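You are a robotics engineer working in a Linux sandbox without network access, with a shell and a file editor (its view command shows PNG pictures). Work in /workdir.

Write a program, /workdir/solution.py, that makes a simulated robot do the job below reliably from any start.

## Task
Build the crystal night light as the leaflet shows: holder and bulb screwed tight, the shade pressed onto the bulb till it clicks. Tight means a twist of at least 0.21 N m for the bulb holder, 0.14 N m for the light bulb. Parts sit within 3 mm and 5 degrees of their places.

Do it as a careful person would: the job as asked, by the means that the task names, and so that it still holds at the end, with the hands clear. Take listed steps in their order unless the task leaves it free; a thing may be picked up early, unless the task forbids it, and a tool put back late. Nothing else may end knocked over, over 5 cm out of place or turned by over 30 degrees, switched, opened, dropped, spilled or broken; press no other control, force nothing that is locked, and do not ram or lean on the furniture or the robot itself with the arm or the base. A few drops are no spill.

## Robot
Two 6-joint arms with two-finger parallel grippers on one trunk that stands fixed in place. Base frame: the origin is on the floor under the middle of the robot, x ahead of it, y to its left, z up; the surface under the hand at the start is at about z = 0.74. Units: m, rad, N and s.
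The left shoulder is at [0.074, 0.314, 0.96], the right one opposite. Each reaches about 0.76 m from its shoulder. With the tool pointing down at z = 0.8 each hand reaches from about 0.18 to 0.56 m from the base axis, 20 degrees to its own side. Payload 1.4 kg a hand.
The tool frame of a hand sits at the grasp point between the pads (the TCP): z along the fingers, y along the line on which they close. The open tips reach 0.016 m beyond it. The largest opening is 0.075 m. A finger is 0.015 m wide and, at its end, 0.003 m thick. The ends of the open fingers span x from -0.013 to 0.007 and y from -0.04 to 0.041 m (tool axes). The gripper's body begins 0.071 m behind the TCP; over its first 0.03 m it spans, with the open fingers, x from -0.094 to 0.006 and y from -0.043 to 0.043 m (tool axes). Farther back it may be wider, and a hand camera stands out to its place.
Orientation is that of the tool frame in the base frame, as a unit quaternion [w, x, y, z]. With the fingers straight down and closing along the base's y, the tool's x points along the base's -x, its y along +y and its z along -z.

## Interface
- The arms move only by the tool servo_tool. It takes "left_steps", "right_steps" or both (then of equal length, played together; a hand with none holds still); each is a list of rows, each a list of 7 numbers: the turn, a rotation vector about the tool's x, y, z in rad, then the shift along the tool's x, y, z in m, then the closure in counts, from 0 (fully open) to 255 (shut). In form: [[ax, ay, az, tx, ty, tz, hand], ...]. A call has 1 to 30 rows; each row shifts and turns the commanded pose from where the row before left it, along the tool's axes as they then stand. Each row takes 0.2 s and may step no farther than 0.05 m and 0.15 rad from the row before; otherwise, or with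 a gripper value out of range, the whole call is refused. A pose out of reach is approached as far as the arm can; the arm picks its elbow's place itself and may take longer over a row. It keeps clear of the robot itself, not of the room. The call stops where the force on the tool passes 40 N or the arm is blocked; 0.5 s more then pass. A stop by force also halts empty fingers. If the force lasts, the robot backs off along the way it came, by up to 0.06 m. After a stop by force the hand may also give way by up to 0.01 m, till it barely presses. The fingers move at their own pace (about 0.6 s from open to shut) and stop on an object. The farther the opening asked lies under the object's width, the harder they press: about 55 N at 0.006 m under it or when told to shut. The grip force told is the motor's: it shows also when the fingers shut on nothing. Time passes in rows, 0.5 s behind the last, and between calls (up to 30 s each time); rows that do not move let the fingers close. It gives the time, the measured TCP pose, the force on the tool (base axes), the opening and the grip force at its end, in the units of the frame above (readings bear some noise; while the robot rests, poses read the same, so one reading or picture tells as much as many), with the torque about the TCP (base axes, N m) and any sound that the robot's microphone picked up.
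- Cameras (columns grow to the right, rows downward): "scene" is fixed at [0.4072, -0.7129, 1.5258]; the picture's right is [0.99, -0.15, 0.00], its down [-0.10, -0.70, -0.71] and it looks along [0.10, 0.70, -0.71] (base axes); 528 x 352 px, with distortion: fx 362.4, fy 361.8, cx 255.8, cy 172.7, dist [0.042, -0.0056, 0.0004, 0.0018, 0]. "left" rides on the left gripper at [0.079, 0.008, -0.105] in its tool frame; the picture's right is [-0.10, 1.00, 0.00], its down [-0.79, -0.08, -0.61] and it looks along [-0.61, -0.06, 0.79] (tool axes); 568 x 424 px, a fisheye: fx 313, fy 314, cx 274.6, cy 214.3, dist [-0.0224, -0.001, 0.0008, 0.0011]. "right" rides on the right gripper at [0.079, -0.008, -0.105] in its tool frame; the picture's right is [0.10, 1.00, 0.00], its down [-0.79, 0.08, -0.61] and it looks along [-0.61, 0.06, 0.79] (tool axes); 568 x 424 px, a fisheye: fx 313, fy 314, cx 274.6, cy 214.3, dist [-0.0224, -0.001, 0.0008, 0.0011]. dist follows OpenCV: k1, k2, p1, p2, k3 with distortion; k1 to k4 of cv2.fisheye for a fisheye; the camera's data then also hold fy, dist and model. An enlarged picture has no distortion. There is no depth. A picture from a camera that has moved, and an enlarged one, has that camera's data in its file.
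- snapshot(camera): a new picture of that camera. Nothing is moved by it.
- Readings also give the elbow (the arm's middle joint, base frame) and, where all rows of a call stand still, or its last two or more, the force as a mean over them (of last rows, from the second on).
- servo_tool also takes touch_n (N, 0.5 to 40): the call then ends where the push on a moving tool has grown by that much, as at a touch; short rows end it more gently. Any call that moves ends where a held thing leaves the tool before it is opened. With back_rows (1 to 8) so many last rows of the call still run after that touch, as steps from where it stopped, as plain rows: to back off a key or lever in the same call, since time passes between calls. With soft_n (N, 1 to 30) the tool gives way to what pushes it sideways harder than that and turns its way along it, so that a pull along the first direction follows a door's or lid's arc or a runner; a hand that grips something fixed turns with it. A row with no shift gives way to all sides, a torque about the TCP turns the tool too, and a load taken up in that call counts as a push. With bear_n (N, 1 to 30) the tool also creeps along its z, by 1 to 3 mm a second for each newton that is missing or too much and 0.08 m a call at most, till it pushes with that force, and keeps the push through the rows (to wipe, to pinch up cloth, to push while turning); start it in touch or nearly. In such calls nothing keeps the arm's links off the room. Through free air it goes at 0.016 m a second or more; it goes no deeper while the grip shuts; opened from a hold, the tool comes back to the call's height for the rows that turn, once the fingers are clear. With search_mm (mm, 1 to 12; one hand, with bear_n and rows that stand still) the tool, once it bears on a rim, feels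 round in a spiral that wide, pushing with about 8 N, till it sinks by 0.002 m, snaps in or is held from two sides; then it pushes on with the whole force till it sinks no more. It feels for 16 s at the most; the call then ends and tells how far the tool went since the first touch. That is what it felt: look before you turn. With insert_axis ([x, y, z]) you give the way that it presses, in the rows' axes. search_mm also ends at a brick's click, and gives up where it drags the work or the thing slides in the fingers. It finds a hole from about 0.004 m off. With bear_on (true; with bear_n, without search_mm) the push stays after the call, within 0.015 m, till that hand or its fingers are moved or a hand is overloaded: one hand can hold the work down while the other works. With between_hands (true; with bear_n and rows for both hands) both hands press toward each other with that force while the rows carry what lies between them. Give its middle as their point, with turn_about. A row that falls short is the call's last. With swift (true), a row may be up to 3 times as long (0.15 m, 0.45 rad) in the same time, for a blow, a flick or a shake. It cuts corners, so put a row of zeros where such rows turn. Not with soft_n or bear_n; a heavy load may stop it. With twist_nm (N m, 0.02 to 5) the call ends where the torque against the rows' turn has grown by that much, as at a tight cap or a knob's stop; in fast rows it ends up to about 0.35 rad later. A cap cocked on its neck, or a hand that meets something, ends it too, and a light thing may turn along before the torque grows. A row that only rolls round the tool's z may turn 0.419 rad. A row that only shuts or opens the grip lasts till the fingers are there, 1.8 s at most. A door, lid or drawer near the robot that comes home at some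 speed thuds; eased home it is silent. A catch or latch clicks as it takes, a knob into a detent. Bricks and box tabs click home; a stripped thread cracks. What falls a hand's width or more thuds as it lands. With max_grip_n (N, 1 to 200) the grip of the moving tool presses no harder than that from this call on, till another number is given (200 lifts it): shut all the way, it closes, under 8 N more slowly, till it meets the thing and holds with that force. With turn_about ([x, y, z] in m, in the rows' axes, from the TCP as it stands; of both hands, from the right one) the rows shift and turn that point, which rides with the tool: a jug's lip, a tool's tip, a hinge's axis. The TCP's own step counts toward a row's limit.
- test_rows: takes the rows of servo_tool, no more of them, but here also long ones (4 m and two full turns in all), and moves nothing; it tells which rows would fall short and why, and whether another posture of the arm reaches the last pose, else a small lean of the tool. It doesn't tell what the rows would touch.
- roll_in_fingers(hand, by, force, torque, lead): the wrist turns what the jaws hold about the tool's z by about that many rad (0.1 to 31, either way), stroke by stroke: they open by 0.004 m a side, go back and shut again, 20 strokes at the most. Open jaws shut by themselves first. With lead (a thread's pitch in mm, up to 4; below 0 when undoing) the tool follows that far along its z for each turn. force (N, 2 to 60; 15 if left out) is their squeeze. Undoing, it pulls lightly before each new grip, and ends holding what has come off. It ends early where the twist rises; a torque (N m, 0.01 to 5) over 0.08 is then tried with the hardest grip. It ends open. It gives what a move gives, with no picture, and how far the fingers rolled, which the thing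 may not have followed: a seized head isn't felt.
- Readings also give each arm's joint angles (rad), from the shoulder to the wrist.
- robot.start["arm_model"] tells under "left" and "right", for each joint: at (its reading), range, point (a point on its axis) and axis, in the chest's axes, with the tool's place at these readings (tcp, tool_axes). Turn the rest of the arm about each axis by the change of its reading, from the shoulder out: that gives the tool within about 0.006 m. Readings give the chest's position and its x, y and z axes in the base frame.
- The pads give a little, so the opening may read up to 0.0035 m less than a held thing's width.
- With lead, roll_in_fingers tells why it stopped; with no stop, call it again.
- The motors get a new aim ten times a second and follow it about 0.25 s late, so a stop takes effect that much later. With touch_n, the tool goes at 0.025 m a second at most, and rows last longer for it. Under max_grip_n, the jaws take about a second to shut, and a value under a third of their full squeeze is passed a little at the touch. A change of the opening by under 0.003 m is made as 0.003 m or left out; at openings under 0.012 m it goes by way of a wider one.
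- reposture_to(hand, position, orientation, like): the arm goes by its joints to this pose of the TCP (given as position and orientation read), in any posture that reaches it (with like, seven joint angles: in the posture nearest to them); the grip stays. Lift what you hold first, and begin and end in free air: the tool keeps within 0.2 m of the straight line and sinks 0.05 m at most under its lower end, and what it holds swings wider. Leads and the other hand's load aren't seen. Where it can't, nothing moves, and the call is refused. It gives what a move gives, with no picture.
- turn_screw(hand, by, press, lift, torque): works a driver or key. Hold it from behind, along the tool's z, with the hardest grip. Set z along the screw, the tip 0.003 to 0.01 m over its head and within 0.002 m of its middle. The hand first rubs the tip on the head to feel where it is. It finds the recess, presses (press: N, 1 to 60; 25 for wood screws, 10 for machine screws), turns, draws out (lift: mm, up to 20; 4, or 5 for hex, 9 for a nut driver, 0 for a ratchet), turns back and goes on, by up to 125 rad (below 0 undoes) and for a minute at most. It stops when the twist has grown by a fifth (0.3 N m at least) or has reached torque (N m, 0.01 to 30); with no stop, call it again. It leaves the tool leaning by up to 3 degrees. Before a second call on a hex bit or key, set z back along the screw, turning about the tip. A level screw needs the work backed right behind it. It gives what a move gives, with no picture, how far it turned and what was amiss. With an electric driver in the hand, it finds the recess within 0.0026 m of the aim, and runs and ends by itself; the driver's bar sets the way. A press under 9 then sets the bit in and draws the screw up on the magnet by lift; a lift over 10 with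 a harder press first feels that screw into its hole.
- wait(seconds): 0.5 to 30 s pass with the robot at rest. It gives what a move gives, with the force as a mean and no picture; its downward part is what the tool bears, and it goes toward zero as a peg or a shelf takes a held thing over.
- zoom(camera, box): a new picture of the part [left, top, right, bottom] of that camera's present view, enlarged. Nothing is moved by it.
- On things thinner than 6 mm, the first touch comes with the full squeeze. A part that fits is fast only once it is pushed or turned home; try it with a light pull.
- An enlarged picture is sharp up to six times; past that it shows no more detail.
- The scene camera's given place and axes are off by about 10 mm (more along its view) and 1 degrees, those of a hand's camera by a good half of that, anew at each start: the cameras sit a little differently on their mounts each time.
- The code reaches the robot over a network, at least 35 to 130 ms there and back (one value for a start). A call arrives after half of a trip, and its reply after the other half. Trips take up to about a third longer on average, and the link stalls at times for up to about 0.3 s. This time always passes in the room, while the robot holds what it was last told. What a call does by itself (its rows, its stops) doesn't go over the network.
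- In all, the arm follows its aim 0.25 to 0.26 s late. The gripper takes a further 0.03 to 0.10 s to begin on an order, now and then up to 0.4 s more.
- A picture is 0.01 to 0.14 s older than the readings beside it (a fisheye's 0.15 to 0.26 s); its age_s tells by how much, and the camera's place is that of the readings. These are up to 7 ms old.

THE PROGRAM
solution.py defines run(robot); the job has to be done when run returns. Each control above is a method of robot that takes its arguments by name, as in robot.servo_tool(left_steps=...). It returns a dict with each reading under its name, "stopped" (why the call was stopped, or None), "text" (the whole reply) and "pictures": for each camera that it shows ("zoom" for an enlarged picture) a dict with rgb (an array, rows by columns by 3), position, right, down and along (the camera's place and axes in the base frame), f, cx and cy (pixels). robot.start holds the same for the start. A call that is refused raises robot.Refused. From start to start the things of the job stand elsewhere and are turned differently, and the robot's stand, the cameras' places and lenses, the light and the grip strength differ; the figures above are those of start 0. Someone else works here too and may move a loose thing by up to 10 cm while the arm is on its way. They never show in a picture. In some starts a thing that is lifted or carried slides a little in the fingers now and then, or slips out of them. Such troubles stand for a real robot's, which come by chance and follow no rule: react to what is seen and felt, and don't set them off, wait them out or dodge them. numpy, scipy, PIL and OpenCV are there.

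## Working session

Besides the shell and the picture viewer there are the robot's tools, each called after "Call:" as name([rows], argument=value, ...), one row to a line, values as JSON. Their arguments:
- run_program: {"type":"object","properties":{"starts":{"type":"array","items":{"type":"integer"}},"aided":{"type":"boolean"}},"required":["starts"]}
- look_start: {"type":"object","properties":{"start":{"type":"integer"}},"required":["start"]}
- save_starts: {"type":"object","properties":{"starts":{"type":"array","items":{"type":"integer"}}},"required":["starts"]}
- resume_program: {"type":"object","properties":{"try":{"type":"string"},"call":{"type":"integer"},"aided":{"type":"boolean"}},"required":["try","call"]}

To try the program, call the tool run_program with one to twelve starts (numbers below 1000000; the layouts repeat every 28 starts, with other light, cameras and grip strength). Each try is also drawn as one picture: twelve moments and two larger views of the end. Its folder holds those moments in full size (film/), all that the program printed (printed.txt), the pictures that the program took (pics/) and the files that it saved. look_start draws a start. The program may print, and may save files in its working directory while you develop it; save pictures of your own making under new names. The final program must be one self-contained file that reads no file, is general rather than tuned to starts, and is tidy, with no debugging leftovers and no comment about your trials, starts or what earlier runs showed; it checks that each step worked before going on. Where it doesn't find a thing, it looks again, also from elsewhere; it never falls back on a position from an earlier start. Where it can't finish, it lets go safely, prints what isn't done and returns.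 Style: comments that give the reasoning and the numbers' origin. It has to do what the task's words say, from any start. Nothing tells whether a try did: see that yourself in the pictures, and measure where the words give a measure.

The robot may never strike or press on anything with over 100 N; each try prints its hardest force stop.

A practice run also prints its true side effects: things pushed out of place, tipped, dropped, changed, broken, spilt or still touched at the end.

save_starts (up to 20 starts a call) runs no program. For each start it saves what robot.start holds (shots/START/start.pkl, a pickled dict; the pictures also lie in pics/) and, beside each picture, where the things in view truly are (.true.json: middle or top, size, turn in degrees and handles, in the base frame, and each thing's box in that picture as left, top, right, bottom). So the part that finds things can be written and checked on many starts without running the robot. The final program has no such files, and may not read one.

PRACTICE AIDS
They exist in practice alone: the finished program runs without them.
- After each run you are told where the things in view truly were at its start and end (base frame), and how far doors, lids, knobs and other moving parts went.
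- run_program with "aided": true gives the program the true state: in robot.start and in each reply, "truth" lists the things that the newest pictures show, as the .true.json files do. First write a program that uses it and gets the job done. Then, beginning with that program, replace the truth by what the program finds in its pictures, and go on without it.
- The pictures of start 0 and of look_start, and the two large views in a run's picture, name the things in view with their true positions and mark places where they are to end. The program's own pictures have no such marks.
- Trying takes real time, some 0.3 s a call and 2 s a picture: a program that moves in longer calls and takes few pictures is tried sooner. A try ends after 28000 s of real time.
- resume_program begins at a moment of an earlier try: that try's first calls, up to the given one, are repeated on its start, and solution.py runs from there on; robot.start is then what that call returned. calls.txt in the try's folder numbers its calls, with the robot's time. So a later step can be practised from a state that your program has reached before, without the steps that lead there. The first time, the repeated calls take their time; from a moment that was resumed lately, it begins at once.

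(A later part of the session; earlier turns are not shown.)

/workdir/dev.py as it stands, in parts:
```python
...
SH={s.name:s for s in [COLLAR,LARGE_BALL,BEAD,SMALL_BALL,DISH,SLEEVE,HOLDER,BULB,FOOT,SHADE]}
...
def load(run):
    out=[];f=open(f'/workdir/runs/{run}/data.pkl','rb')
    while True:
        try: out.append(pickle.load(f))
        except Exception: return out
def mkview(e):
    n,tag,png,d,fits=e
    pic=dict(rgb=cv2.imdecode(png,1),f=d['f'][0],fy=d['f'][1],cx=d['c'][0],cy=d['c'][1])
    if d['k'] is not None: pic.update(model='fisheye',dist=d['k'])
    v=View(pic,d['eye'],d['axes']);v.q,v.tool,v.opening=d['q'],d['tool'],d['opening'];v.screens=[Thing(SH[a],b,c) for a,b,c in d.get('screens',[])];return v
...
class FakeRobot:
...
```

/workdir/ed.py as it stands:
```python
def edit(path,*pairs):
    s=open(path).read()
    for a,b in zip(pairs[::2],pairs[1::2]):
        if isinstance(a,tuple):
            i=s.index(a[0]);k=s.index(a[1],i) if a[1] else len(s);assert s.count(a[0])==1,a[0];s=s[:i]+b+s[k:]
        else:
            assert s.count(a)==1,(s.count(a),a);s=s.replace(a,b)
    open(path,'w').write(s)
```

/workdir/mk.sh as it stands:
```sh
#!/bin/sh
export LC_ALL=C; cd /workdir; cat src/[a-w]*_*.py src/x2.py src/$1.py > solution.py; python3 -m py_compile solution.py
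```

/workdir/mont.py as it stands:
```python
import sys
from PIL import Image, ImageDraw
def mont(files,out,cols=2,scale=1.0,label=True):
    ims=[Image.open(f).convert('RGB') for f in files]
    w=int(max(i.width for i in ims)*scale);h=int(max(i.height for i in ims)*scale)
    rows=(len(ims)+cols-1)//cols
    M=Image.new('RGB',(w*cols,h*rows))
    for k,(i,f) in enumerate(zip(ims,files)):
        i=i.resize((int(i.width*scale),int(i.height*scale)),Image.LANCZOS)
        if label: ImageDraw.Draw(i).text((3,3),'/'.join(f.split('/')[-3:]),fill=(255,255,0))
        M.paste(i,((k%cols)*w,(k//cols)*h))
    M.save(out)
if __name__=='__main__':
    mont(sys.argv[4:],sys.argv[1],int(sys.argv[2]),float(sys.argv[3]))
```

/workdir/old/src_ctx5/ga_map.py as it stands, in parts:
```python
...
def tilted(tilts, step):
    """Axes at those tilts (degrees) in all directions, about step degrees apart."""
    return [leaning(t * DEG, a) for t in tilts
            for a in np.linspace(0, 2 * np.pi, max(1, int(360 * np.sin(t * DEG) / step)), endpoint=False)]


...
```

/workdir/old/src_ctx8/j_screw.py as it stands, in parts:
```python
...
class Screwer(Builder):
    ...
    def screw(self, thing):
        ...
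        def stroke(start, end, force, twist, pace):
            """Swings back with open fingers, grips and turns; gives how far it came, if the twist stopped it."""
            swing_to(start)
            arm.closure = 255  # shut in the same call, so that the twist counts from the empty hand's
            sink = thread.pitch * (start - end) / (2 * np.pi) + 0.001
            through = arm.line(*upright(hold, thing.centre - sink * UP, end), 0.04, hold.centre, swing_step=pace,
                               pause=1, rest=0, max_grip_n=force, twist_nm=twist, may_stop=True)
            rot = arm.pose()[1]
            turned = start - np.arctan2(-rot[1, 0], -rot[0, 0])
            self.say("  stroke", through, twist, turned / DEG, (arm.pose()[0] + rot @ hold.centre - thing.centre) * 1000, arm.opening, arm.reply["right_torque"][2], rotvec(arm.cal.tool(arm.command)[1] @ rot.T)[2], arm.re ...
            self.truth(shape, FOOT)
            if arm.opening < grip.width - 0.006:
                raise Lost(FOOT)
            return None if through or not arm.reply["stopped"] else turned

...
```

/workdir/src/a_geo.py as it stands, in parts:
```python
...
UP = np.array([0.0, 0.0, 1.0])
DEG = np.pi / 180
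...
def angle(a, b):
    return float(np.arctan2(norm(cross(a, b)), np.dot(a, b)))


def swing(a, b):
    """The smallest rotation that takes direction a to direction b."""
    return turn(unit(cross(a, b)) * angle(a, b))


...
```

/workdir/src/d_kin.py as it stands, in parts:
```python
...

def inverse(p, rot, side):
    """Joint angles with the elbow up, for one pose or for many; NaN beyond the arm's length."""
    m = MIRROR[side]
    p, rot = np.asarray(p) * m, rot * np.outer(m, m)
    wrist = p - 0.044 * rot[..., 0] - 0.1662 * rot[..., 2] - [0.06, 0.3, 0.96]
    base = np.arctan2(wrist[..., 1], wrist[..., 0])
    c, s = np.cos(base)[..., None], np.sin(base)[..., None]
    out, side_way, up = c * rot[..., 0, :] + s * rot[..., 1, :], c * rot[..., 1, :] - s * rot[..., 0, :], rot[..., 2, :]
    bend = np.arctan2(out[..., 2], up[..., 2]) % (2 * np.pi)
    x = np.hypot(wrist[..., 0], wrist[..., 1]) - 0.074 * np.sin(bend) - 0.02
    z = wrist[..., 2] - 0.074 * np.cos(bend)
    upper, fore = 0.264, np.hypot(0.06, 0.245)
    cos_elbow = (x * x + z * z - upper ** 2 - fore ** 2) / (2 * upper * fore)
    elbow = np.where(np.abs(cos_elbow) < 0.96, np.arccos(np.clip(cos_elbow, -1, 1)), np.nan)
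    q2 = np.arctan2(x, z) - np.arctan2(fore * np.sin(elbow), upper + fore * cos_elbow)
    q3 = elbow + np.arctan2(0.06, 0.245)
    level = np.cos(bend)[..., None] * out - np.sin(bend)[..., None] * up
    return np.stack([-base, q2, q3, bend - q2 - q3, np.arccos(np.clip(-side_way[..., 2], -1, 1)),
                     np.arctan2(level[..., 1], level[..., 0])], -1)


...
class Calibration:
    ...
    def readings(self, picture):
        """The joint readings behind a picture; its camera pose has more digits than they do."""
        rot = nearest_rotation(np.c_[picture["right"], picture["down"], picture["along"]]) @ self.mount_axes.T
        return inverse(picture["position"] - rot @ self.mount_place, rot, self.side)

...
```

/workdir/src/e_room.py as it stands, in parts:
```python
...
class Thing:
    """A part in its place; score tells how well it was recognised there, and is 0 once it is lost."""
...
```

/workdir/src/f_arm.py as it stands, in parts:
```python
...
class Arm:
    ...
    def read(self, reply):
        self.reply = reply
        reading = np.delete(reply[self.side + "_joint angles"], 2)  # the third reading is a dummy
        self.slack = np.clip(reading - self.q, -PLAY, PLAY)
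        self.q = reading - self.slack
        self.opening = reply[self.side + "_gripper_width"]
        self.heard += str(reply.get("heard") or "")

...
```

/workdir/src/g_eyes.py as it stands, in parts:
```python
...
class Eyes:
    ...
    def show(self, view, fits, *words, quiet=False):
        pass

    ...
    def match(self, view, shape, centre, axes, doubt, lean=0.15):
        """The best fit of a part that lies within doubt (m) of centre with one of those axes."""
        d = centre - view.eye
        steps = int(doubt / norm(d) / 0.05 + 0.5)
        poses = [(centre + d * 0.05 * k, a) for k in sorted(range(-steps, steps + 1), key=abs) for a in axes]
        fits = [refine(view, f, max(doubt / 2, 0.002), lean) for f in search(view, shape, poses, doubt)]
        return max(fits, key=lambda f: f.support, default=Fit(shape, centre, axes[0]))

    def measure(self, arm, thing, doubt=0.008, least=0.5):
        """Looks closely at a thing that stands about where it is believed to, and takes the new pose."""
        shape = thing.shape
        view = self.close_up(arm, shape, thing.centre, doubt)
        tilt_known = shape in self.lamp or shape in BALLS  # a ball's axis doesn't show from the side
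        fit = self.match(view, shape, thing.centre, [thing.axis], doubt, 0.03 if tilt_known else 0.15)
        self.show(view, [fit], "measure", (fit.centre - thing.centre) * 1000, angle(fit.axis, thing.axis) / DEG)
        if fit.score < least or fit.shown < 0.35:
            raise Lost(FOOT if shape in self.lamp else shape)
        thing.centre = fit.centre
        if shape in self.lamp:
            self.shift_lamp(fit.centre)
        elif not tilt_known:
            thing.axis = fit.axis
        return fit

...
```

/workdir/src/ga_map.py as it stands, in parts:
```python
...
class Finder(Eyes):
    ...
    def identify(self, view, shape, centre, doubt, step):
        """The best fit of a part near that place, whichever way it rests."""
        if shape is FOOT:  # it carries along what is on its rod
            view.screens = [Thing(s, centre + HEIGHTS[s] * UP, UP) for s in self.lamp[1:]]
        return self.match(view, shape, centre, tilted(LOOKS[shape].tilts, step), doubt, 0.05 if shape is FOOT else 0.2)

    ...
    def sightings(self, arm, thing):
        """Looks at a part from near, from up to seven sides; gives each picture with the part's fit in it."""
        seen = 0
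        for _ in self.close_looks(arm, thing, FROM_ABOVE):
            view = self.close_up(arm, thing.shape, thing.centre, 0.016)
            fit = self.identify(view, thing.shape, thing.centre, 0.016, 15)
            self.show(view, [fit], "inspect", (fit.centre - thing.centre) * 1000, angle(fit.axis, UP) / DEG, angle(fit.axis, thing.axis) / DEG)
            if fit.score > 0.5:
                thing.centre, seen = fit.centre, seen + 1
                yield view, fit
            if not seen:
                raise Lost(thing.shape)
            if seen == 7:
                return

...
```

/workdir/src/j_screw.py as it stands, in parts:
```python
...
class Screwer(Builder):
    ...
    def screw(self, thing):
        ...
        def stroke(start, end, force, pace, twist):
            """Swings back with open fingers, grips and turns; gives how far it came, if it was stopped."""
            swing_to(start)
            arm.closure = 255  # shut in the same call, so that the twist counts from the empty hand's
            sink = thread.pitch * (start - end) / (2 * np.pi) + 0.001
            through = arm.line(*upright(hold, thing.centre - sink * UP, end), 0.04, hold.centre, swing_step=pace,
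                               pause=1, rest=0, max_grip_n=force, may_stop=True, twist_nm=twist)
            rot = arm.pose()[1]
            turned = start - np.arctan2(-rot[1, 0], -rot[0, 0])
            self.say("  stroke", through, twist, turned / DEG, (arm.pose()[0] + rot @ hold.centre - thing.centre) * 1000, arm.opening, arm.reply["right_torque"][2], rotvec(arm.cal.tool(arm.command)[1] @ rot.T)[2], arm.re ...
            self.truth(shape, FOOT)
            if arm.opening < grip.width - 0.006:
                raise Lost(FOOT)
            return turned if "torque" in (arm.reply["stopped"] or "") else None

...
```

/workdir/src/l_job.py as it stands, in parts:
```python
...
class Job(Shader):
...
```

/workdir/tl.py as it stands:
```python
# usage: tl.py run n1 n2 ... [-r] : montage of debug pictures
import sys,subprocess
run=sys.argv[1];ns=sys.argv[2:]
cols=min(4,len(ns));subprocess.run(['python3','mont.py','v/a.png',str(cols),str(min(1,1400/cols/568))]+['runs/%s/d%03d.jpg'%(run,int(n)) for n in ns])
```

```bash
cd /workdir && sed -n 292,312p runs/041_start126/log.txt | cut -c1-200; python3 tl.py 041_start126 151 152; cat runs/041_start*/log.txt runs/039_start*/log.txt | grep -E "(bulb|holder|eeve|llar|bead|dish|ball|hade) [01]\.[0-9]+/[0-9.]+ (measure|inspect)" | awk '{for(i=1;i<=NF;i++) if ($i ~ /^[01]\.[0-9]+\/[01]/) {split($i,a,"/"); k=$(i-1)" "$(i+1); h[k]=h[k]" "int(a[1]*100+.5)}} END{for(k in h) print k":"h[k]}' | python3 -c "
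import sys,numpy as np
for l in sorted(sys.stdin):
    k,v=l.split(':');v=np.sort(np.array(v.split(),int));print(k,len(v),v[:8],np.percentile(v,[25,50,75]))"
```

```text
651   stroke False {'twist_nm': 0.42} 2.026 [-1.  -0.8 -0.6] 0.0286 -0.14 0 0.12 None
651    TRUTH t foot [398 -56 838] t0 y-107; holder [397 -56 942] t0 y-104;
661 ##### STEP 8 call 446 cpu 64
675 #152 t bulb 0.66/1.00 inspect [ 4.4  2.2 -2. ] 53.46 24.07
675   margin 0.4885 [0.66, 0.17] 53.46
675 === grasp light bulb right  1.265 (65, np.int64(3)) 11.58
675    TRUTH t bulb [ 363 -205  764] t73 y160;
678 #153 t bulb 0.56/1.00 measure [ 0.6  1.2 -1.9] 12.05
678 === grasp light bulb right  0.9276 (55, np.int64(1)) 14.92
678    TRUTH t bulb [ 363 -205  764] t73 y160;
680 #154 t bulb 0.56/1.00 measure [ 0.8  2.1 -1.9] 13.31
680 === grasp light bulb right  0.9433 (45, np.int64(0)) 16.8
680    TRUTH t bulb [ 363 -205  764] t73 y160;
682 #155 t bulb 0.55/1.00 measure [-1.3  1.1 -1. ] 4.187
684 #156 t bulb 0.55/1.00 measure [ 1.7  0.5 -0.4] 1.621
685 #157 t bulb 0.52/1.00 measure [-1.2  0.4 -0.5] 0.3393
  STOP stopped in row 3 (right hand): the force on the tool passed its limit at 41 N (the readings are from after the stop); the commanded pose is now the measured one
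694 TROUBLE the right arm was stopped: stopped in row 3 (right hand): the force on the tool passed its limit at 41 N (the readings are from after the stop); the commanded pose is now the measured one
709 #159 t bulb 0.71/1.00 inspect [-4.4 -4.9 10.8] 71.82 50.08
709   margin 0.589 [0.71, 0.12] 71.82
709 === grasp light bulb right  0.7074 (80, np.int64(0)) 8.647
ball inspect 44 [55 55 57 58 58 59 61 61] [63. 72. 79.]
ball measure 124 [ 9 58 69 70 71 73 74 74] [82.75 87.   91.  ]
bead inspect 21 [83 85 87 89 91 92 92 92] [92. 93. 94.]
bead measure 63 [69 72 76 78 79 80 81 83] [92. 94. 95.]
bulb inspect 23 [59 64 66 67 70 70 71 76] [70.5 79.  85.5]
bulb measure 220 [48 51 52 55 55 55 56 56] [77.   81.   83.25]
collar inspect 25 [16 86 87 87 88 89 89 90] [89. 91. 92.]
collar measure 69 [27 34 55 57 81 82 85 86] [92. 93. 94.]
dish inspect 39 [76 77 78 78 79 80 80 80] [80.  82.  85.5]
dish measure 196 [48 51 54 60 62 64 65 66] [74. 76. 80.]
holder inspect 19 [49 71 73 74 76 78 80 81] [77. 82. 85.]
holder measure 254 [66 67 67 68 68 68 68 68] [73.25 83.   86.  ]
pshade inspect 6 [73 78 79 80 80 83] [78.25 79.5  80.  ]
pshade measure 20 [78 79 79 79 80 80 81 81] [80.   82.   83.25]
sleeve inspect 21 [73 76 77 77 78 78 79 80] [78. 81. 85.]
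sleeve measure 158 [22 69 71 73 73 74 74 74] [81. 84. 89.]
```

View /workdir/v/a.png

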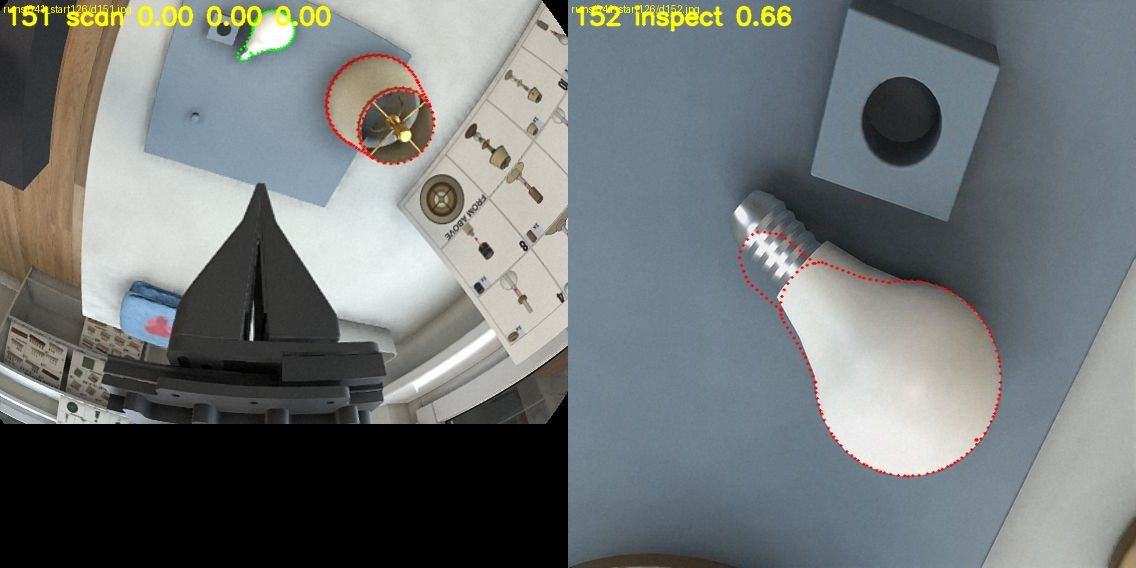

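```bash
cd /workdir && python3 - <<'EOF'
from ed import edit
edit('src/ga_map.py','fit = self.identify(view, thing.shape, thing.centre, 0.016, 15)','fit = self.identify(view, thing.shape, thing.centre, 0.016, 5)')
edit('src/g_eyes.py','''        self.show(view, [fit], "measure"''','''        if fit.score < 0.65 and not tilt_known:  # it may lie otherwise than it seemed
            axes = [swing(UP, thing.axis) @ a for a in tilted(range(6, 31, 6), 6)]
            fit = max(fit, self.match(view, shape, thing.centre, axes, max(doubt, 0.01)), key=lambda f: f.support)
        self.show(view, [fit], "measure"''')
edit('src/j_screw.py','''            return turned if "torque" in (arm.reply["stopped"] or "") else None''','''            return turned if "torque" in (arm.reply["stopped"] or "") else None''',
'gives how far it came, if it was stopped."""','gives how far it came, if the twist stopped it."""')
EOF
cat > t59.py <<'EOF'
from dev import *
J=Job(FakeRobot())
for run,ns in (('041_start126',(152,153,154,155,157,159)),('041_start112',(130,))):
  E={e[0]:e for e in load(run)}
  for n in ns:
    e=E[n];v=mkview(e);nm,c,a,s=e[4][0];t=time.time()
    if e[1]=='inspect': f=J.identify(v,SH[nm],c,.016,5)
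    else:
        J.close_up=lambda *a:v;f=J.measure(None,Thing(SH[nm],c,a),.004,.3)
    print(n,e[1],'%.2f -> %.2f'%(s,f.score),'tilt %.0f'%(angle(f.axis,UP)/DEG),'%.0f'%(np.arctan2(f.axis[1],f.axis[0])/DEG),'%.1fs'%(time.time()-t))
EOF
python3 t59.py; cat t41.py | head -70
```

```text
152 inspect 0.66 -> 0.85 tilt 71 71 0.6s
153 measure 0.56 -> 0.85 tilt 71 70 0.8s
154 measure 0.56 -> 0.80 tilt 65 70 0.8s
155 measure 0.55 -> 0.79 tilt 65 68 0.7s
157 measure 0.52 -> 0.67 tilt 43 53 0.8s
159 inspect 0.71 -> 0.85 tilt 72 71 0.6s
130 inspect 0.49 -> 0.79 tilt 89 -111 1.0s
# dry run with ideal kinematics and stubbed vision: catches programming errors
import t40,dev,sys,traceback
from t40 import *
class Sim(FakeRobot):
    class Refused(Exception): pass
    def __init__(s,j,start): s.j=j;s.start=start;s.q={a.side:a.q.copy() for a in (j.left,j.right)};s.w={'left':.075,'right':.075};s.t=0;s.n=0;s.strokes=0;s.cl={'left':0,'right':0};s.c=dict(s.q)
    def servo_tool(s,left_steps=None,right_steps=None,**o):
        side='left' if left_steps else 'right';rows=left_steps or right_steps;p,R,_=forward(s.c[side],side);stopped=None;r={};s.n+=1
        assert 1<=len(rows)<=30
        for row in rows:
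            if norm(np.array(row[:3]))>.15 or norm(np.array(row[3:6]))>.05: raise s.Refused('row too long %s'%row)
            if row[6]==255 and s.cl[side]!=255 or (row[6]==255 and 'max_grip_n' in o and s.w[side]==0):
                p0=forward(s.q[side],side)[0];d,sh=min(((t.distance(p0+R[:,2]*.006),i,k) for i,(k,t) in enumerate(s.j.room.things.items())))[::2]
                s.w[side]=0 if d>.004 else .067 if s.j.steadying and side=='left' else .009 if sh is FOOT else GRIPS[sh].width-.001
            elif row[6]<255: s.w[side]=.075*(1-row[6]/255)
            s.cl[side]=row[6]
            if 'twist_nm' in o and o['twist_nm']>.2: stopped='torque';break
            p,R=p+R@row[3:6],R@turn(np.array(row[:3]));q=inverse(p,R,side)
            if joint_room(q)<0: r['out of reach']=1;print('OUT OF REACH',q);break
            s.c[side]=q;s.t+=.2;lag=friction_lag(q);s.q[side]=np.clip(s.q[side],q-lag,q+lag)
        if stopped or r: s.c=dict(s.q)
        s.t+=.6
        for k in s.q: r.update({k+'_joint angles':np.insert(s.q[k],2,0),k+'_gripper_width':s.w[k],k+'_grasp_force':0,k+'_contact_force':np.zeros(3),k+'_torque':np.zeros(3)})
        if sys._getframe(2).f_code.co_name=='press': r['heard']='snap'
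        return dict(r,stopped=stopped,time=s.t)
class V: pass
def zoom(a,c,r):
    u=a.aim(c);half=np.clip(r*a.lens.scale(c),48,200)
    if np.any(np.abs(u-a.lens.size/2)>a.lens.size/2+half/2): raise Trouble("out of the camera's view")
    v=V();v.tool=a.pose();v.eye=a.cal.camera(a.q)[0];return v
Arm.zoom=zoom
dev.bore_scores=lambda v,f,axes:np.abs(axes@f.axis)**20
for n in map(int,sys.argv[1:]):
    j=make(n);j.robot=j.left.robot=j.right.robot=R=Sim(j,j.robot.start)
    for a in (j.left,j.right): a.command=a.q.copy()
    def match(view,shape,centre,axes,doubt,lean=0,j=j):
        t=j.room.things.get(shape);f=sys._getframe(1).f_code.co_name
        if f=='measure' and shape in THREADS and shape in j.lamp: centre=np.r_[centre[:2],max(TABLE+HEIGHTS[shape],centre[2]-.002)]
        if f=='identify': return Fit(shape,centre,t.axis,.9)
        return Fit(shape,centre,axes[len(axes)//2 if len(axes)==9 else 0],.6 if f=='inspect' else .9)
    j.match=match;j.scan=lambda *a:None;j.map_table=lambda:None;j.checkpoint=lambda n:None
    dev.refine=lambda v,f,*a:f
    j.say=lambda *w: print('  ',int(R.t),*[x if not isinstance(x,float) else round(x,2) for x in w]) if str(w[0])[:3] in('TRO','SET','LOC','pre') else None
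    t0=time.time();print('---',n)
    try: j.build()
    except Exception: print(traceback.format_exc()[-1500:])
    print('   end',len(j.lamp),'t',int(R.t),'calls',R.n,'cpu',int(time.time()-t0),flush=True)
```

```bash
cd /workdir && sed -i "s/o\['twist_nm'\]>.2:/o['twist_nm']>.25:/; s/dev.refine=lambda v,f,\*a:f/dev.refine=lambda v,f,*a:Fit(f.shape,f.centre,f.axis,.9)/" t41.py && (python3 t41.py 0 1 2 3 4 5 6 7 8 9 > /tmp/o1 2>&1 & python3 t41.py 10 11 12 13 14 15 16 17 18 19 > /tmp/o2 2>&1; wait); cat /tmp/o1 /tmp/o2 | tr '\n' ' ' | sed 's/--- /\n/g' | cut -c1-400
```

```text
0    end 10 t 478 calls 273 cpu 12 
1    end 10 t 489 calls 272 cpu 10 
2    end 10 t 488 calls 275 cpu 13 
3    end 10 t 464 calls 258 cpu 9 
4    end 10 t 508 calls 277 cpu 12 
5    end 10 t 492 calls 277 cpu 11 
6    end 10 t 524 calls 293 cpu 12 
7    end 10 t 470 calls 263 cpu 9 
8    end 10 t 481 calls 262 cpu 9 
9    end 10 t 503 calls 282 cpu 10 
10    end 10 t 484 calls 271 cpu 9 
11    end 10 t 442 calls 248 cpu 10 
12    end 10 t 469 calls 260 cpu 9 
13    end 10 t 471 calls 261 cpu 11 
14    end 10 t 482 calls 272 cpu 10 
15 OUT OF REACH [ 0.43   nan   nan   nan  1.48 -1.15]    139 TROUBLE the arm was stopped on its way OUT OF REACH [ 0.43   nan   nan   nan  1.48 -1.15]    144 TROUBLE the arm was stopped on its way OUT OF REACH [ 0.43   nan   nan   nan  1.48 -1.15]    150 TROUBLE the arm was stopped on its way OUT OF REACH [ 0.43   nan   nan   nan  1.48 -1.15]    155 TROUBLE the arm was stopped on its way OUT OF RE
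16    end 10 t 459 calls 258 cpu 9 
17    end 10 t 484 calls 273 cpu 10 
18    end 10 t 451 calls 242 cpu 9 
19    end 10 t 463 calls 258 cpu 9 
```

```bash
cd /workdir && cat > t60.py <<'EOF'
import sys;sys.argv=['x']
src=open('t41.py').read().replace("for n in map(int,sys.argv[1:]):","for n in [15]:").replace("if str(w[0])[:3] in('TRO','SET','LOC','pre') else None","if str(w[0])[:3] in('TRO','SET','LOC','pre','===','way') else None").replace("print('OUT OF REACH',q);","print('OUT OF REACH',q,s.c[side],s.q[side],p,[f.name for f in traceback.extract_stack()[-7:]]);")
exec(src)
EOF
python3 t60.py | head -12 | cut -c1-300
```

```text
--- 15
   0 === drag left [560. -61. 740.] [400. -60. 740.] 0.07 64.0 35.54 0.0
   36 === grasp bronze collar left  1.66 (40, np.int64(5)) 40.0
   44 way 0.25 0.0 0.0
   70 === grasp large crystal ball left  0.2 (40, np.int64(0)) 40.0
   79 way 0.12 0.0 0.0
   105 === grasp brass bead left  2.1 (40, np.int64(5)) 8.56
   114 way 0.12 0.0 0.0
OUT OF REACH [ 0.43   nan   nan   nan  1.48 -1.15] [ 0.41  1.12  0.58  1.39  1.49 -1.03] [ 0.41  1.1   0.6   1.38  1.5  -1.02] [0.53 0.11 0.84] ['sightings', 'close_looks', 'visit', 'travel', 'follow', 'send', 'servo_tool']
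   139 TROUBLE the arm was stopped on its way
OUT OF REACH [ 0.43   nan   nan   nan  1.48 -1.15] [ 0.42  1.12  0.58  1.39  1.49 -1.04] [ 0.41  1.09  0.6   1.38  1.5  -1.02] [0.53 0.11 0.84] ['sightings', 'close_looks', 'visit', 'travel', 'follow', 'send', 'servo_tool']
   144 TROUBLE the arm was stopped on its way
```

```bash
cd /workdir && python3 - <<'EOF'
from ed import edit
edit('src/d_kin.py','''def inverse(p, rot, side):
    """Joint angles with the elbow up, for one pose or for many; NaN beyond the arm's length."""''','''def inverse(p, rot, side, straightest=0.96):
    """Joint angles with the elbow up, for one pose or for many; NaN where the cosine of the elbow's
    bend would exceed straightest, since a nearly straight arm can't be steered finely."""''',
'np.abs(cos_elbow) < 0.96','np.abs(cos_elbow) < straightest',
'''return inverse(picture["position"] - rot @ self.mount_place, rot, self.side)''','''return inverse(picture["position"] - rot @ self.mount_place, rot, self.side, np.inf)''')
EOF
sed -i 's/q=inverse(p,R,side)$/q=inverse(p,R,side,1.0)/' t41.py && python3 t41.py 15 && ./mk.sh e0
```

```text
--- 15
   end 10 t 491 calls 273 cpu 10
```

Call:
run_program(starts=[113,120,121,128,115,123,124,125,127,130,131,140], aided=true)

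```text
start 113: the program ran to its end; ended at 948 s after 726 calls; force stops 0; side effects: none; picture: runs/042_start113/film.png
truly, at the start (base frame, m): night light foot middle [0.539, -0.05, 0.838], turned 137.0 degrees; bronze collar middle [0.324, 0.243, 0.754], turned -90.0 degrees; large crystal ball middle [0.372, -0.006, 0.763], turned 33.0 degrees; brass bead middle [0.4, 0.336, 0.754], turned -117.0 degrees; small crystal ball middle [0.468, 0.14, 0.764], turned -120.0 degrees; drip dish middle [0.484, 0.335, 0.759], turned 4.0 degrees; candle sleeve middle [0.614, 0.254, 0.751], turned -99.0 degrees; bulb holder middle [0.324, -0.19, 0.763], turned 150.0 degrees; light bulb middle [0.309, -0.43, 0.756], turned 36.0 degrees; small lampshade middle [0.446, -0.338, 0.795], turned -51.0 degrees; crystal ball board middle [0.451, 0.225, 0.749], turned -98.0 degrees; lampshade board middle [0.423, -0.305, 0.751], turned -103.0 degrees
truly, at the end (base frame, m): night light foot middle [0.389, -0.112, 0.838], turned 143.0 degrees; candle sleeve middle [0.485, -0.181, 0.751], turned 86.0 degrees; bulb holder middle [0.634, -0.124, 0.762], turned 27.0 degrees; light bulb middle [0.309, -0.43, 0.756], turned 36.0 degrees; small lampshade middle [0.446, -0.338, 0.795], turned -51.0 degrees; lampshade board middle [0.423, -0.305, 0.751], turned -103.0 degrees; crystal ball board middle [0.452, 0.226, 0.749], turned -98.0 degrees; folded blue t-shirt middle [0.465, -0.76, 0.771], turned -89.0 degrees; folded blue t-shirt middle [0.475, -0.755, 0.75], turned -91.0 degrees
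Stopped, because the bulb holder is not where it was. Not done: screw the bulb holder tight; screw the light bulb tight; press the shade on.

start 120: the program ran to its end; ended at 1152 s after 698 calls; force stops 0; side effects: none; picture: runs/042_start120/film.png
truly, at the start (base frame, m): night light foot middle [0.53, 0.094, 0.838], turned -116.0 degrees; bronze collar middle [0.535, 0.335, 0.754], turned -47.0 degrees; large crystal ball middle [0.451, 0.425, 0.769], turned -22.0 degrees; brass bead middle [0.399, 0.214, 0.754], turned 62.0 degrees; small crystal ball middle [0.368, 0.277, 0.764], turned -73.0 degrees; drip dish middle [0.275, 0.381, 0.757], turned -95.0 degrees; candle sleeve middle [0.541, 0.259, 0.767], turned 160.0 degrees; bulb holder middle [0.282, -0.124, 0.763], turned -94.0 degrees; light bulb middle [0.416, -0.092, 0.764], turned 97.0 degrees; small lampshade middle [0.416, -0.19, 0.795], turned -22.0 degrees; crystal ball board middle [0.416, 0.314, 0.749], turned -87.0 degrees; lampshade board middle [0.39, -0.127, 0.751], turned -95.0 degrees
truly, at the end (base frame, m): night light foot middle [0.314, 0.062, 0.838], turned -124.0 degrees; bronze collar middle [0.314, 0.062, 0.77], turned -122.0 degrees; large crystal ball middle [0.314, 0.062, 0.797], turned -133.0 degrees; brass bead middle [0.313, 0.062, 0.824], turned -31.0 degrees; small crystal ball middle [0.313, 0.062, 0.846], turned -121.0 degrees; drip dish middle [0.314, 0.062, 0.874], turned -78.0 degrees; candle sleeve middle [0.314, 0.062, 0.904], turned 116.0 degrees; bulb holder middle [0.314, 0.062, 0.942], turned -132.0 degrees; light bulb middle [0.314, 0.062, 0.98], turned 178.0 degrees; small lampshade middle [0.314, 0.062, 1.006],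 turned -39.0 degrees; crystal ball board middle [0.416, 0.314, 0.749], turned -87.0 degrees; folded blue t-shirt middle [0.415, -0.66, 0.771], turned -89.0 degrees; folded blue t-shirt middle [0.425, -0.655, 0.75], turned -91.0 degrees; lampshade board middle [0.39, -0.127, 0.751], turned -95.0 degrees

start 121: the program ran to its end; ended at 1148 s after 696 calls; force stops 2, the hardest at 41 N; side effects: none; picture: runs/042_start121/film.png
truly, at the start (base frame, m): night light foot middle [0.33, -0.121, 0.838], turned -75.0 degrees; bronze collar middle [0.461, 0.168, 0.754], turned 0.0 degrees; large crystal ball middle [0.458, 0.239, 0.769], turned -45.0 degrees; brass bead middle [0.409, 0.056, 0.746], turned 2.0 degrees; small crystal ball middle [0.27, 0.201, 0.764], turned -24.0 degrees; drip dish middle [0.485, 0.061, 0.753], turned -40.0 degrees; candle sleeve middle [0.432, 0.347, 0.751], turned -178.0 degrees; bulb holder middle [0.235, -0.482, 0.763], turned 166.0 degrees; light bulb middle [0.451, -0.458, 0.764], turned 154.0 degrees; small lampshade middle [0.489, -0.246, 0.791], turned -83.0 degrees; crystal ball board middle [0.344, 0.201, 0.749], turned -90.0 degrees; lampshade board middle [0.35, -0.37, 0.751], turned -90.0 degrees; night light leaflet middle [0.703, -0.006, 0.873], turned -87.0 degrees
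truly, at the end (base frame, m): night light foot middle [0.294, -0.037, 0.838], turned -86.0 degrees; bronze collar middle [0.294, -0.037, 0.77], turned -89.0 degrees; large crystal ball middle [0.294, -0.037, 0.797], turned -125.0 degrees; brass bead middle [0.294, -0.038, 0.824], turned -61.0 degrees; small crystal ball middle [0.294, -0.037, 0.846], turned -38.0 degrees; drip dish middle [0.294, -0.038, 0.874], turned -57.0 degrees; candle sleeve middle [0.294, -0.037, 0.904], turned 104.0 degrees; bulb holder middle [0.294, -0.037, 0.942], turned -168.0 degrees; light bulb middle [0.294, -0.037, 0.98], turned 165.0 degrees; small lampshade middle [0.294, -0.037, 1.006], turned 0.0 degrees; lampshade board middle [0.35, -0.37, 0.751], turned -90.0 degrees; crystal ball board middle [0.342, 0.2, 0.749], turned -91.0 degrees; folded blue t-shirt middle [0.365, -0.81, 0.771], turned -89.0 degrees; folded blue t-shirt middle [0.375, -0.806, 0.75], turned -91.0 degrees

start 128: the program ran to its end; ended at 463 s after 368 calls; force stops 0; side effects: none; picture: runs/042_start128/film.png
truly, at the start (base frame, m): night light foot middle [0.427, 0.008, 0.838], turned 61.0 degrees; bronze collar middle [0.321, 0.252, 0.754], turned -124.0 degrees; large crystal ball middle [0.482, 0.272, 0.769], turned 61.0 degrees; brass bead middle [0.495, 0.424, 0.751], turned 56.0 degrees; small crystal ball middle [0.426, 0.159, 0.756], turned 108.0 degrees; drip dish middle [0.215, 0.414, 0.752], turned 3.0 degrees; candle sleeve middle [0.327, 0.438, 0.751], turned -176.0 degrees; bulb holder middle [0.246, -0.28, 0.763], turned -6.0 degrees; light bulb middle [0.232, -0.078, 0.756], turned -68.0 degrees; small lampshade middle [0.438, -0.292, 0.795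], turned 123.0 degrees; crystal ball board middle [0.379, 0.29, 0.749], turned -83.0 degrees; lampshade board middle [0.366, -0.28, 0.751], turned -101.0 degrees; night light leaflet middle [0.668, -0.082, 0.873], turned -84.0 degrees
truly, at the end (base frame, m): night light foot middle [0.375, -0.025, 0.838], turned 62.0 degrees; bronze collar middle [0.375, -0.025, 0.77], turned 148.0 degrees; large crystal ball middle [0.375, -0.025, 0.797], turned 17.0 degrees; brass bead middle [0.375, -0.025, 0.824], turned -33.0 degrees; small crystal ball middle [0.375, -0.025, 0.846], turned 131.0 degrees; drip dish middle [0.375, -0.025, 0.874], turned -25.0 degrees; candle sleeve middle [0.375, -0.025, 0.904], turned 149.0 degrees; bulb holder middle [0.246, -0.28, 0.763], turned -6.0 degrees; light bulb middle [0.232, -0.078, 0.756], turned -68.0 degrees; small lampshade middle [0.438, -0.292, 0.795], turned 123.0 degrees; crystal ball board middle [0.379, 0.29, 0.749], turned -83.0 degrees; lampshade board middle [0.366, -0.28, 0.751], turned -101.0 degrees; folded blue t-shirt middle [0.365, -0.71, 0.771], turned -89.0 degrees; folded blue t-shirt middle [0.375, -0.706, 0.75], turned -91.0 degrees
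Stopped, because the arm was stopped on its way. Not done: screw the bulb holder tight; screw the light bulb tight; press the shade on.

start 115: the program ran to its end; ended at 1014 s after 624 calls; force stops 0; side effects: none; picture: runs/042_start115/film.png
truly, at the start (base frame, m): night light foot middle [0.609, -0.047, 0.838], turned 150.0 degrees; bronze collar middle [0.614, 0.348, 0.754], turned -160.0 degrees; large crystal ball middle [0.389, 0.314, 0.769], turned -118.0 degrees; brass bead middle [0.526, 0.118, 0.746], turned -21.0 degrees; small crystal ball middle [0.379, 0.254, 0.764], turned -10.0 degrees; drip dish middle [0.64, 0.192, 0.757], turned 72.0 degrees; candle sleeve middle [0.527, 0.373, 0.767], turned -43.0 degrees; bulb holder middle [0.399, -0.29, 0.763], turned -33.0 degrees; light bulb middle [0.42, -0.422, 0.764], turned 64.0 degrees; small lampshade middle [0.594, -0.289, 0.795], turned 50.0 degrees; lampshade board middle [0.517, -0.319, 0.751], turned -92.0 degrees; crystal ball board middle [0.515, 0.29, 0.749], turned -99.0 degrees
truly, at the end (base frame, m): night light foot middle [0.419, -0.084, 0.838], turned 152.0 degrees; bronze collar middle [0.419, -0.084, 0.77], turned -98.0 degrees; large crystal ball middle [0.419, -0.084, 0.797], turned -155.0 degrees; brass bead middle [0.419, -0.084, 0.824], turned -53.0 degrees; small crystal ball middle [0.419, -0.084, 0.846], turned -66.0 degrees; drip dish middle [0.419, -0.084, 0.874], turned 17.0 degrees; candle sleeve middle [0.419, -0.084, 0.904], turned -102.0 degrees; bulb holder middle [0.419, -0.084, 0.942], turned -153.0 degrees; light bulb middle [0.419, -0.084, 0.98], turned 157.0 degrees; small lampshade middle [0.419, -0.084, 1.006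], turned 131.0 degrees; lampshade board middle [0.517, -0.319, 0.751], turned -92.0 degrees; crystal ball board middle [0.516, 0.292, 0.749], turned -99.0 degrees; folded blue t-shirt middle [0.515, -0.759, 0.771], turned -89.0 degrees

start 123: the program ran to its end; ended at 967 s after 575 calls; force stops 0; side effects: none; picture: runs/042_start123/film.png
truly, at the start (base frame, m): night light foot middle [0.378, -0.013, 0.838], turned -154.0 degrees; bronze collar middle [0.313, 0.156, 0.752], turned 87.0 degrees; large crystal ball middle [0.38, 0.375, 0.769], turned 69.0 degrees; brass bead middle [0.507, 0.383, 0.754], turned 167.0 degrees; small crystal ball middle [0.501, 0.203, 0.764], turned -78.0 degrees; drip dish middle [0.269, 0.347, 0.759], turned -67.0 degrees; candle sleeve middle [0.26, 0.174, 0.767], turned 7.0 degrees; bulb holder middle [0.344, -0.391, 0.763], turned 24.0 degrees; light bulb middle [0.38, -0.222, 0.764], turned 64.0 degrees; small lampshade middle [0.51, -0.23, 0.794], turned 69.0 degrees; crystal ball board middle [0.382, 0.281, 0.749], turned -90.0 degrees; lampshade board middle [0.386, -0.286, 0.751], turned -96.0 degrees
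truly, at the end (base frame, m): night light foot middle [0.376, -0.013, 0.838], turned -157.0 degrees; bronze collar middle [0.376, -0.013, 0.77], turned 118.0 degrees; large crystal ball middle [0.376, -0.013, 0.797], turned -2.0 degrees; brass bead middle [0.376, -0.013, 0.824], turned 118.0 degrees; small crystal ball middle [0.376, -0.013, 0.846], turned -115.0 degrees; drip dish middle [0.376, -0.013, 0.874], turned -54.0 degrees; candle sleeve middle [0.376, -0.013, 0.904], turned 57.0 degrees; bulb holder middle [0.376, -0.013, 0.942], turned -148.0 degrees; light bulb middle [0.376, -0.013, 0.98], turned 162.0 degrees; small lampshade middle [0.376, -0.013, 1.006], turned 51.0 degrees; lampshade board middle [0.386, -0.286, 0.751], turned -96.0 degrees; crystal ball board middle [0.383, 0.282, 0.749], turned -90.0 degrees; folded blue t-shirt middle [0.415, -0.71, 0.771], turned -89.0 degrees; folded blue t-shirt middle [0.425, -0.706, 0.75], turned -91.0 degrees

start 124: the program ran to its end; ended at 299 s after 212 calls; force stops 5, the hardest at 46 N; side effects: none; picture: runs/042_start124/film.png
truly, at the start (base frame, m): night light foot middle [0.576, -0.055, 0.838], turned 19.0 degrees; bronze collar middle [0.321, 0.304, 0.752], turned 84.0 degrees; large crystal ball middle [0.429, 0.246, 0.769], turned -98.0 degrees; brass bead middle [0.576, 0.176, 0.754], turned 83.0 degrees; small crystal ball middle [0.344, 0.473, 0.756], turned -74.0 degrees; drip dish middle [0.595, 0.242, 0.756], turned -168.0 degrees; candle sleeve middle [0.412, 0.376, 0.767], turned 3.0 degrees; bulb holder middle [0.359, -0.321, 0.763], turned 91.0 degrees; light bulb middle [0.319, -0.241, 0.764], turned -1.0 degrees; small lampshade middle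 [0.482, -0.326, 0.795], turned -159.0 degrees; crystal ball board middle [0.457, 0.281, 0.749], turned -93.0 degrees; lampshade board middle [0.451, -0.311, 0.751], turned -82.0 degrees; folded blue t-shirt middle [0.465, -0.71, 0.771], turned -89.0 degrees; folded blue t-shirt middle [0.475, -0.706, 0.75], turned -91.0 degrees
truly, at the end (base frame, m): night light foot middle [0.402, -0.061, 0.838], turned 25.0 degrees; bronze collar middle [0.284, 0.318, 0.746], turned 101.0 degrees; large crystal ball middle [0.429, 0.246, 0.769], turned -98.0 degrees; brass bead middle [0.576, 0.176, 0.754], turned 83.0 degrees; small crystal ball middle [0.344, 0.473, 0.756], turned -74.0 degrees; drip dish middle [0.595, 0.242, 0.756], turned -168.0 degrees; candle sleeve middle [0.412, 0.376, 0.767], turned 3.0 degrees; bulb holder middle [0.359, -0.321, 0.763], turned 91.0 degrees; light bulb middle [0.319, -0.241, 0.764], turned -1.0 degrees; small lampshade middle [0.482, -0.326, 0.795], turned -159.0 degrees; lampshade board middle [0.451, -0.311, 0.751], turned -82.0 degrees; crystal ball board middle [0.457, 0.281, 0.749], turned -93.0 degrees; folded blue t-shirt middle [0.465, -0.71, 0.771], turned -89.0 degrees; folded blue t-shirt middle [0.475, -0.706, 0.75], turned -91.0 degrees
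Stopped, because the left arm was stopped: stopped in row 3 (left hand): the force on the tool passed its limit at 43 N (the readings are from after the stop); the commanded pose is now the measured one. Not done: put the bronze collar on the rod; put the large crystal ball on the rod; put the brass bead on the rod; put the small crystal ball on the rod; put the drip dish on the rod; put the candle sleeve on the rod; screw the bulb holder tight; screw the light bulb tight; press the shade on.

start 125: the program ran to its end; ended at 1121 s after 676 calls; force stops 0; side effects: none; picture: runs/042_start125/film.png
truly, at the start (base frame, m): night light foot middle [0.453, 0.129, 0.838], turned 5.0 degrees; bronze collar middle [0.302, 0.461, 0.754], turned -56.0 degrees; large crystal ball middle [0.454, 0.389, 0.769], turned -50.0 degrees; brass bead middle [0.536, 0.308, 0.754], turned -95.0 degrees; small crystal ball middle [0.376, 0.29, 0.764], turned 48.0 degrees; drip dish middle [0.523, 0.49, 0.759], turned 13.0 degrees; candle sleeve middle [0.404, 0.495, 0.767], turned 79.0 degrees; bulb holder middle [0.283, -0.166, 0.763], turned 19.0 degrees; light bulb middle [0.266, -0.089, 0.764], turned -28.0 degrees; small lampshade middle [0.407, -0.034, 0.794], turned 159.0 degrees; lampshade board middle [0.374, -0.165, 0.751], turned -86.0 degrees; crystal ball board middle [0.416, 0.409, 0.749], turned -81.0 degrees
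truly, at the end (base frame, m): night light foot middle [0.294, 0.062, 0.838], turned -10.0 degrees; bronze collar middle [0.295, 0.062, 0.77], turned -141.0 degrees; large crystal ball middle [0.294, 0.063, 0.797], turned -167.0 degrees; brass bead middle [0.294, 0.062, 0.824], turned -109.0 degrees; small crystal ball middle [0.294, 0.062, 0.846], turned -1.0 degrees; drip dish middle [0.295, 0.062, 0.874], turned -70.0 degrees; candle sleeve middle [0.295, 0.062, 0.904], turned -8.0 degrees; bulb holder middle [0.294, 0.062, 0.942], turned -156.0 degrees; light bulb middle [0.294, 0.062, 0.98], turned 174.0 degrees; small lampshade middle [0.294, 0.062, 1.006], turned 123.0 degrees; crystal ball board middle [0.41, 0.415, 0.749], turned -78.0 degrees; folded blue t-shirt middle [0.415, -0.61, 0.771], turned -89.0 degrees; folded blue t-shirt middle [0.425, -0.606, 0.75], turned -91.0 degrees; lampshade board middle [0.374, -0.165, 0.751], turned -86.0 degrees

start 127: the program ran to its end; ended at 1246 s after 797 calls; force stops 0; side effects: none; picture: runs/042_start127/film.png
truly, at the start (base frame, m): night light foot middle [0.56, -0.061, 0.838], turned 53.0 degrees; bronze collar middle [0.468, 0.182, 0.754], turned -134.0 degrees; large crystal ball middle [0.554, 0.227, 0.769], turned -175.0 degrees; brass bead middle [0.48, 0.329, 0.75], turned -32.0 degrees; small crystal ball middle [0.538, 0.132, 0.764], turned -84.0 degrees; drip dish middle [0.404, 0.259, 0.759], turned 0.0 degrees; candle sleeve middle [0.397, 0.361, 0.759], turned 0.0 degrees; bulb holder middle [0.511, -0.228, 0.763], turned -75.0 degrees; light bulb middle [0.402, -0.22, 0.756], turned 47.0 degrees; small lampshade middle [0.491, -0.368, 0.795], turned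 -121.0 degrees; lampshade board middle [0.476, -0.356, 0.751], turned -76.0 degrees; folded blue t-shirt middle [0.465, -0.76, 0.771], turned -89.0 degrees; folded blue t-shirt middle [0.475, -0.756, 0.75], turned -91.0 degrees; crystal ball board middle [0.445, 0.197, 0.749], turned -84.0 degrees
truly, at the end (base frame, m): night light foot middle [0.394, -0.056, 0.838], turned 55.0 degrees; bronze collar middle [0.394, -0.056, 0.77], turned -161.0 degrees; large crystal ball middle [0.393, -0.056, 0.797], turned 119.0 degrees; brass bead middle [0.393, -0.056, 0.824], turned 171.0 degrees; small crystal ball middle [0.393, -0.056, 0.846], turned -116.0 degrees; drip dish middle [0.394, -0.057, 0.874], turned -27.0 degrees; candle sleeve middle [0.394, -0.056, 0.904], turned -50.0 degrees; small lampshade middle [0.401, -0.051, 1.002], turned -48.0 degrees; lampshade board middle [0.476, -0.356, 0.751], turned -76.0 degrees; crystal ball board middle [0.445, 0.197, 0.749], turned -84.0 degrees; folded blue t-shirt middle [0.465, -0.76, 0.771], turned -89.0 degrees; folded blue t-shirt middle [0.475, -0.756, 0.75], turned -91.0 degrees
Stopped, because the night light foot is not where it was. Not done: press the shade on.

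start 130: the program ran to its end; ended at 999 s after 593 calls; force stops 0; side effects: none; picture: runs/042_start130/film.png
truly, at the start (base frame, m): night light foot middle [0.305, -0.028, 0.838], turned -168.0 degrees; bronze collar middle [0.262, 0.353, 0.754], turned -73.0 degrees; large crystal ball middle [0.555, 0.294, 0.761], turned 37.0 degrees; brass bead middle [0.372, 0.223, 0.754], turned 32.0 degrees; small crystal ball middle [0.407, 0.329, 0.764], turned -160.0 degrees; drip dish middle [0.26, 0.243, 0.759], turned -164.0 degrees; candle sleeve middle [0.345, 0.324, 0.767], turned -73.0 degrees; bulb holder middle [0.392, -0.39, 0.763], turned 60.0 degrees; light bulb middle [0.335, -0.484, 0.756], turned -93.0 degrees; small lampshade middle [0.392, -0.238, 0.795], turned 46.0 degrees; crystal ball board middle [0.35, 0.231, 0.749], turned -96.0 degrees; lampshade board middle [0.361, -0.294, 0.751], turned -66.0 degrees; folded blue t-shirt middle [0.365, -0.76, 0.771], turned -89.0 degrees; folded blue t-shirt middle [0.375, -0.755, 0.75], turned -91.0 degrees
truly, at the end (base frame, m): night light foot middle [0.304, -0.032, 0.838], turned -171.0 degrees; drip dish middle [0.304, -0.032, 0.874], turned -135.0 degrees; candle sleeve middle [0.304, -0.032, 0.904], turned -130.0 degrees; bulb holder middle [0.304, -0.032, 0.942], turned -144.0 degrees; light bulb middle [0.304, -0.032, 0.98], turned -50.0 degrees; small lampshade middle [0.304, -0.032, 1.006], turned 33.0 degrees; lampshade board middle [0.361, -0.294, 0.751], turned -66.0 degrees; crystal ball board middle [0.351, 0.23, 0.749], turned -96.0 degrees; folded blue t-shirt middle [0.365, -0.76, 0.771], turned -89.0 degrees; folded blue t-shirt middle [0.375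, -0.755, 0.75], turned -91.0 degrees

start 131: the program ran to its end; ended at 1071 s after 663 calls; force stops 0; side effects: none; picture: runs/042_start131/film.png
truly, at the start (base frame, m): night light foot middle [0.42, 0.024, 0.838], turned 45.0 degrees; bronze collar middle [0.533, 0.413, 0.751], turned -98.0 degrees; large crystal ball middle [0.284, 0.37, 0.769], turned 177.0 degrees; brass bead middle [0.428, 0.474, 0.746], turned -15.0 degrees; small crystal ball middle [0.501, 0.273, 0.764], turned 1.0 degrees; drip dish middle [0.385, 0.339, 0.759], turned -121.0 degrees; candle sleeve middle [0.413, 0.226, 0.767], turned 69.0 degrees; bulb holder middle [0.449, -0.145, 0.763], turned -100.0 degrees; light bulb middle [0.289, -0.176, 0.764], turned -59.0 degrees; small lampshade middle [0.434, -0.317, 0.795], turned -70.0 degrees; lampshade board middle [0.389, -0.208, 0.751], turned -96.0 degrees; crystal ball board middle [0.405, 0.309, 0.749], turned -83.0 degrees
truly, at the end (base frame, m): night light foot middle [0.354, -0.01, 0.838], turned 32.0 degrees; bronze collar middle [0.354, -0.01, 0.77], turned -164.0 degrees; large crystal ball middle [0.353, -0.01, 0.797], turned 169.0 degrees; brass bead middle [0.354, -0.01, 0.824], turned -105.0 degrees; small crystal ball middle [0.354, -0.01, 0.846], turned -45.0 degrees; drip dish middle [0.354, -0.01, 0.874], turned -174.0 degrees; candle sleeve middle [0.354, -0.01, 0.904], turned 17.0 degrees; bulb holder middle [0.354, -0.01, 0.942], turned 171.0 degrees; light bulb middle [0.354, -0.01, 0.98], turned 170.0 degrees; small lampshade middle [0.354, -0.01, 1.006], turned 15.0 degrees; crystal ball board middle [0.405, 0.309, 0.749], turned -83.0 degrees; folded blue t-shirt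 middle [0.415, -0.66, 0.771], turned -89.0 degrees; folded blue t-shirt middle [0.425, -0.655, 0.75], turned -91.0 degrees; lampshade board middle [0.389, -0.208, 0.751], turned -96.0 degrees

start 140: the program ran to its end; ended at 1085 s after 662 calls; force stops 1, the hardest at 40 N; side effects: none; picture: runs/042_start140/film.png
truly, at the start (base frame, m): night light foot middle [0.462, 0.001, 0.838], turned -28.0 degrees; bronze collar middle [0.309, 0.271, 0.746], turned 84.0 degrees; large crystal ball middle [0.505, 0.295, 0.769], turned 93.0 degrees; brass bead middle [0.348, 0.17, 0.75], turned -96.0 degrees; small crystal ball middle [0.567, 0.428, 0.758], turned 89.0 degrees; drip dish middle [0.594, 0.269, 0.759], turned 88.0 degrees; candle sleeve middle [0.459, 0.206, 0.767], turned 9.0 degrees; bulb holder middle [0.406, -0.357, 0.763], turned 60.0 degrees; light bulb middle [0.481, -0.183, 0.756], turned -77.0 degrees; small lampshade middle [0.529, -0.346, 0.795], turned -84.0 degrees; crystal ball board middle [0.495, 0.247, 0.749], turned -96.0 degrees; lampshade board middle [0.458, -0.345, 0.751], turned -97.0 degrees; folded blue t-shirt middle [0.465, -0.76, 0.771], turned -89.0 degrees; folded blue t-shirt middle [0.475, -0.756, 0.75], turned -91.0 degrees
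truly, at the end (base frame, m): night light foot middle [0.384, -0.038, 0.838], turned -33.0 degrees; bronze collar middle [0.384, -0.038, 0.77], turned -37.0 degrees; large crystal ball middle [0.383, -0.038, 0.797], turned 44.0 degrees; brass bead middle [0.383, -0.038, 0.824], turned -135.0 degrees; small crystal ball middle [0.383, -0.038, 0.846], turned -6.0 degrees; drip dish middle [0.384, -0.038, 0.874], turned 43.0 degrees; candle sleeve middle [0.384, -0.038, 0.904], turned -33.0 degrees; bulb holder middle [0.384, -0.038, 0.942], turned -152.0 degrees; light bulb middle [0.384, -0.038, 0.98], turned 157.0 degrees; small lampshade middle [0.384, -0.038, 1.006], turned -86.0 degrees; lampshade board middle [0.458, -0.345, 0.751], turned -97.0 degrees; crystal ball board middle [0.494, 0.247, 0.749], turned -96.0 degrees; folded blue t-shirt middle [0.465, -0.76, 0.771], turned -89.0 degrees; folded blue t-shirt middle [0.475, -0.756, 0.75], turned -91.0 degrees
```

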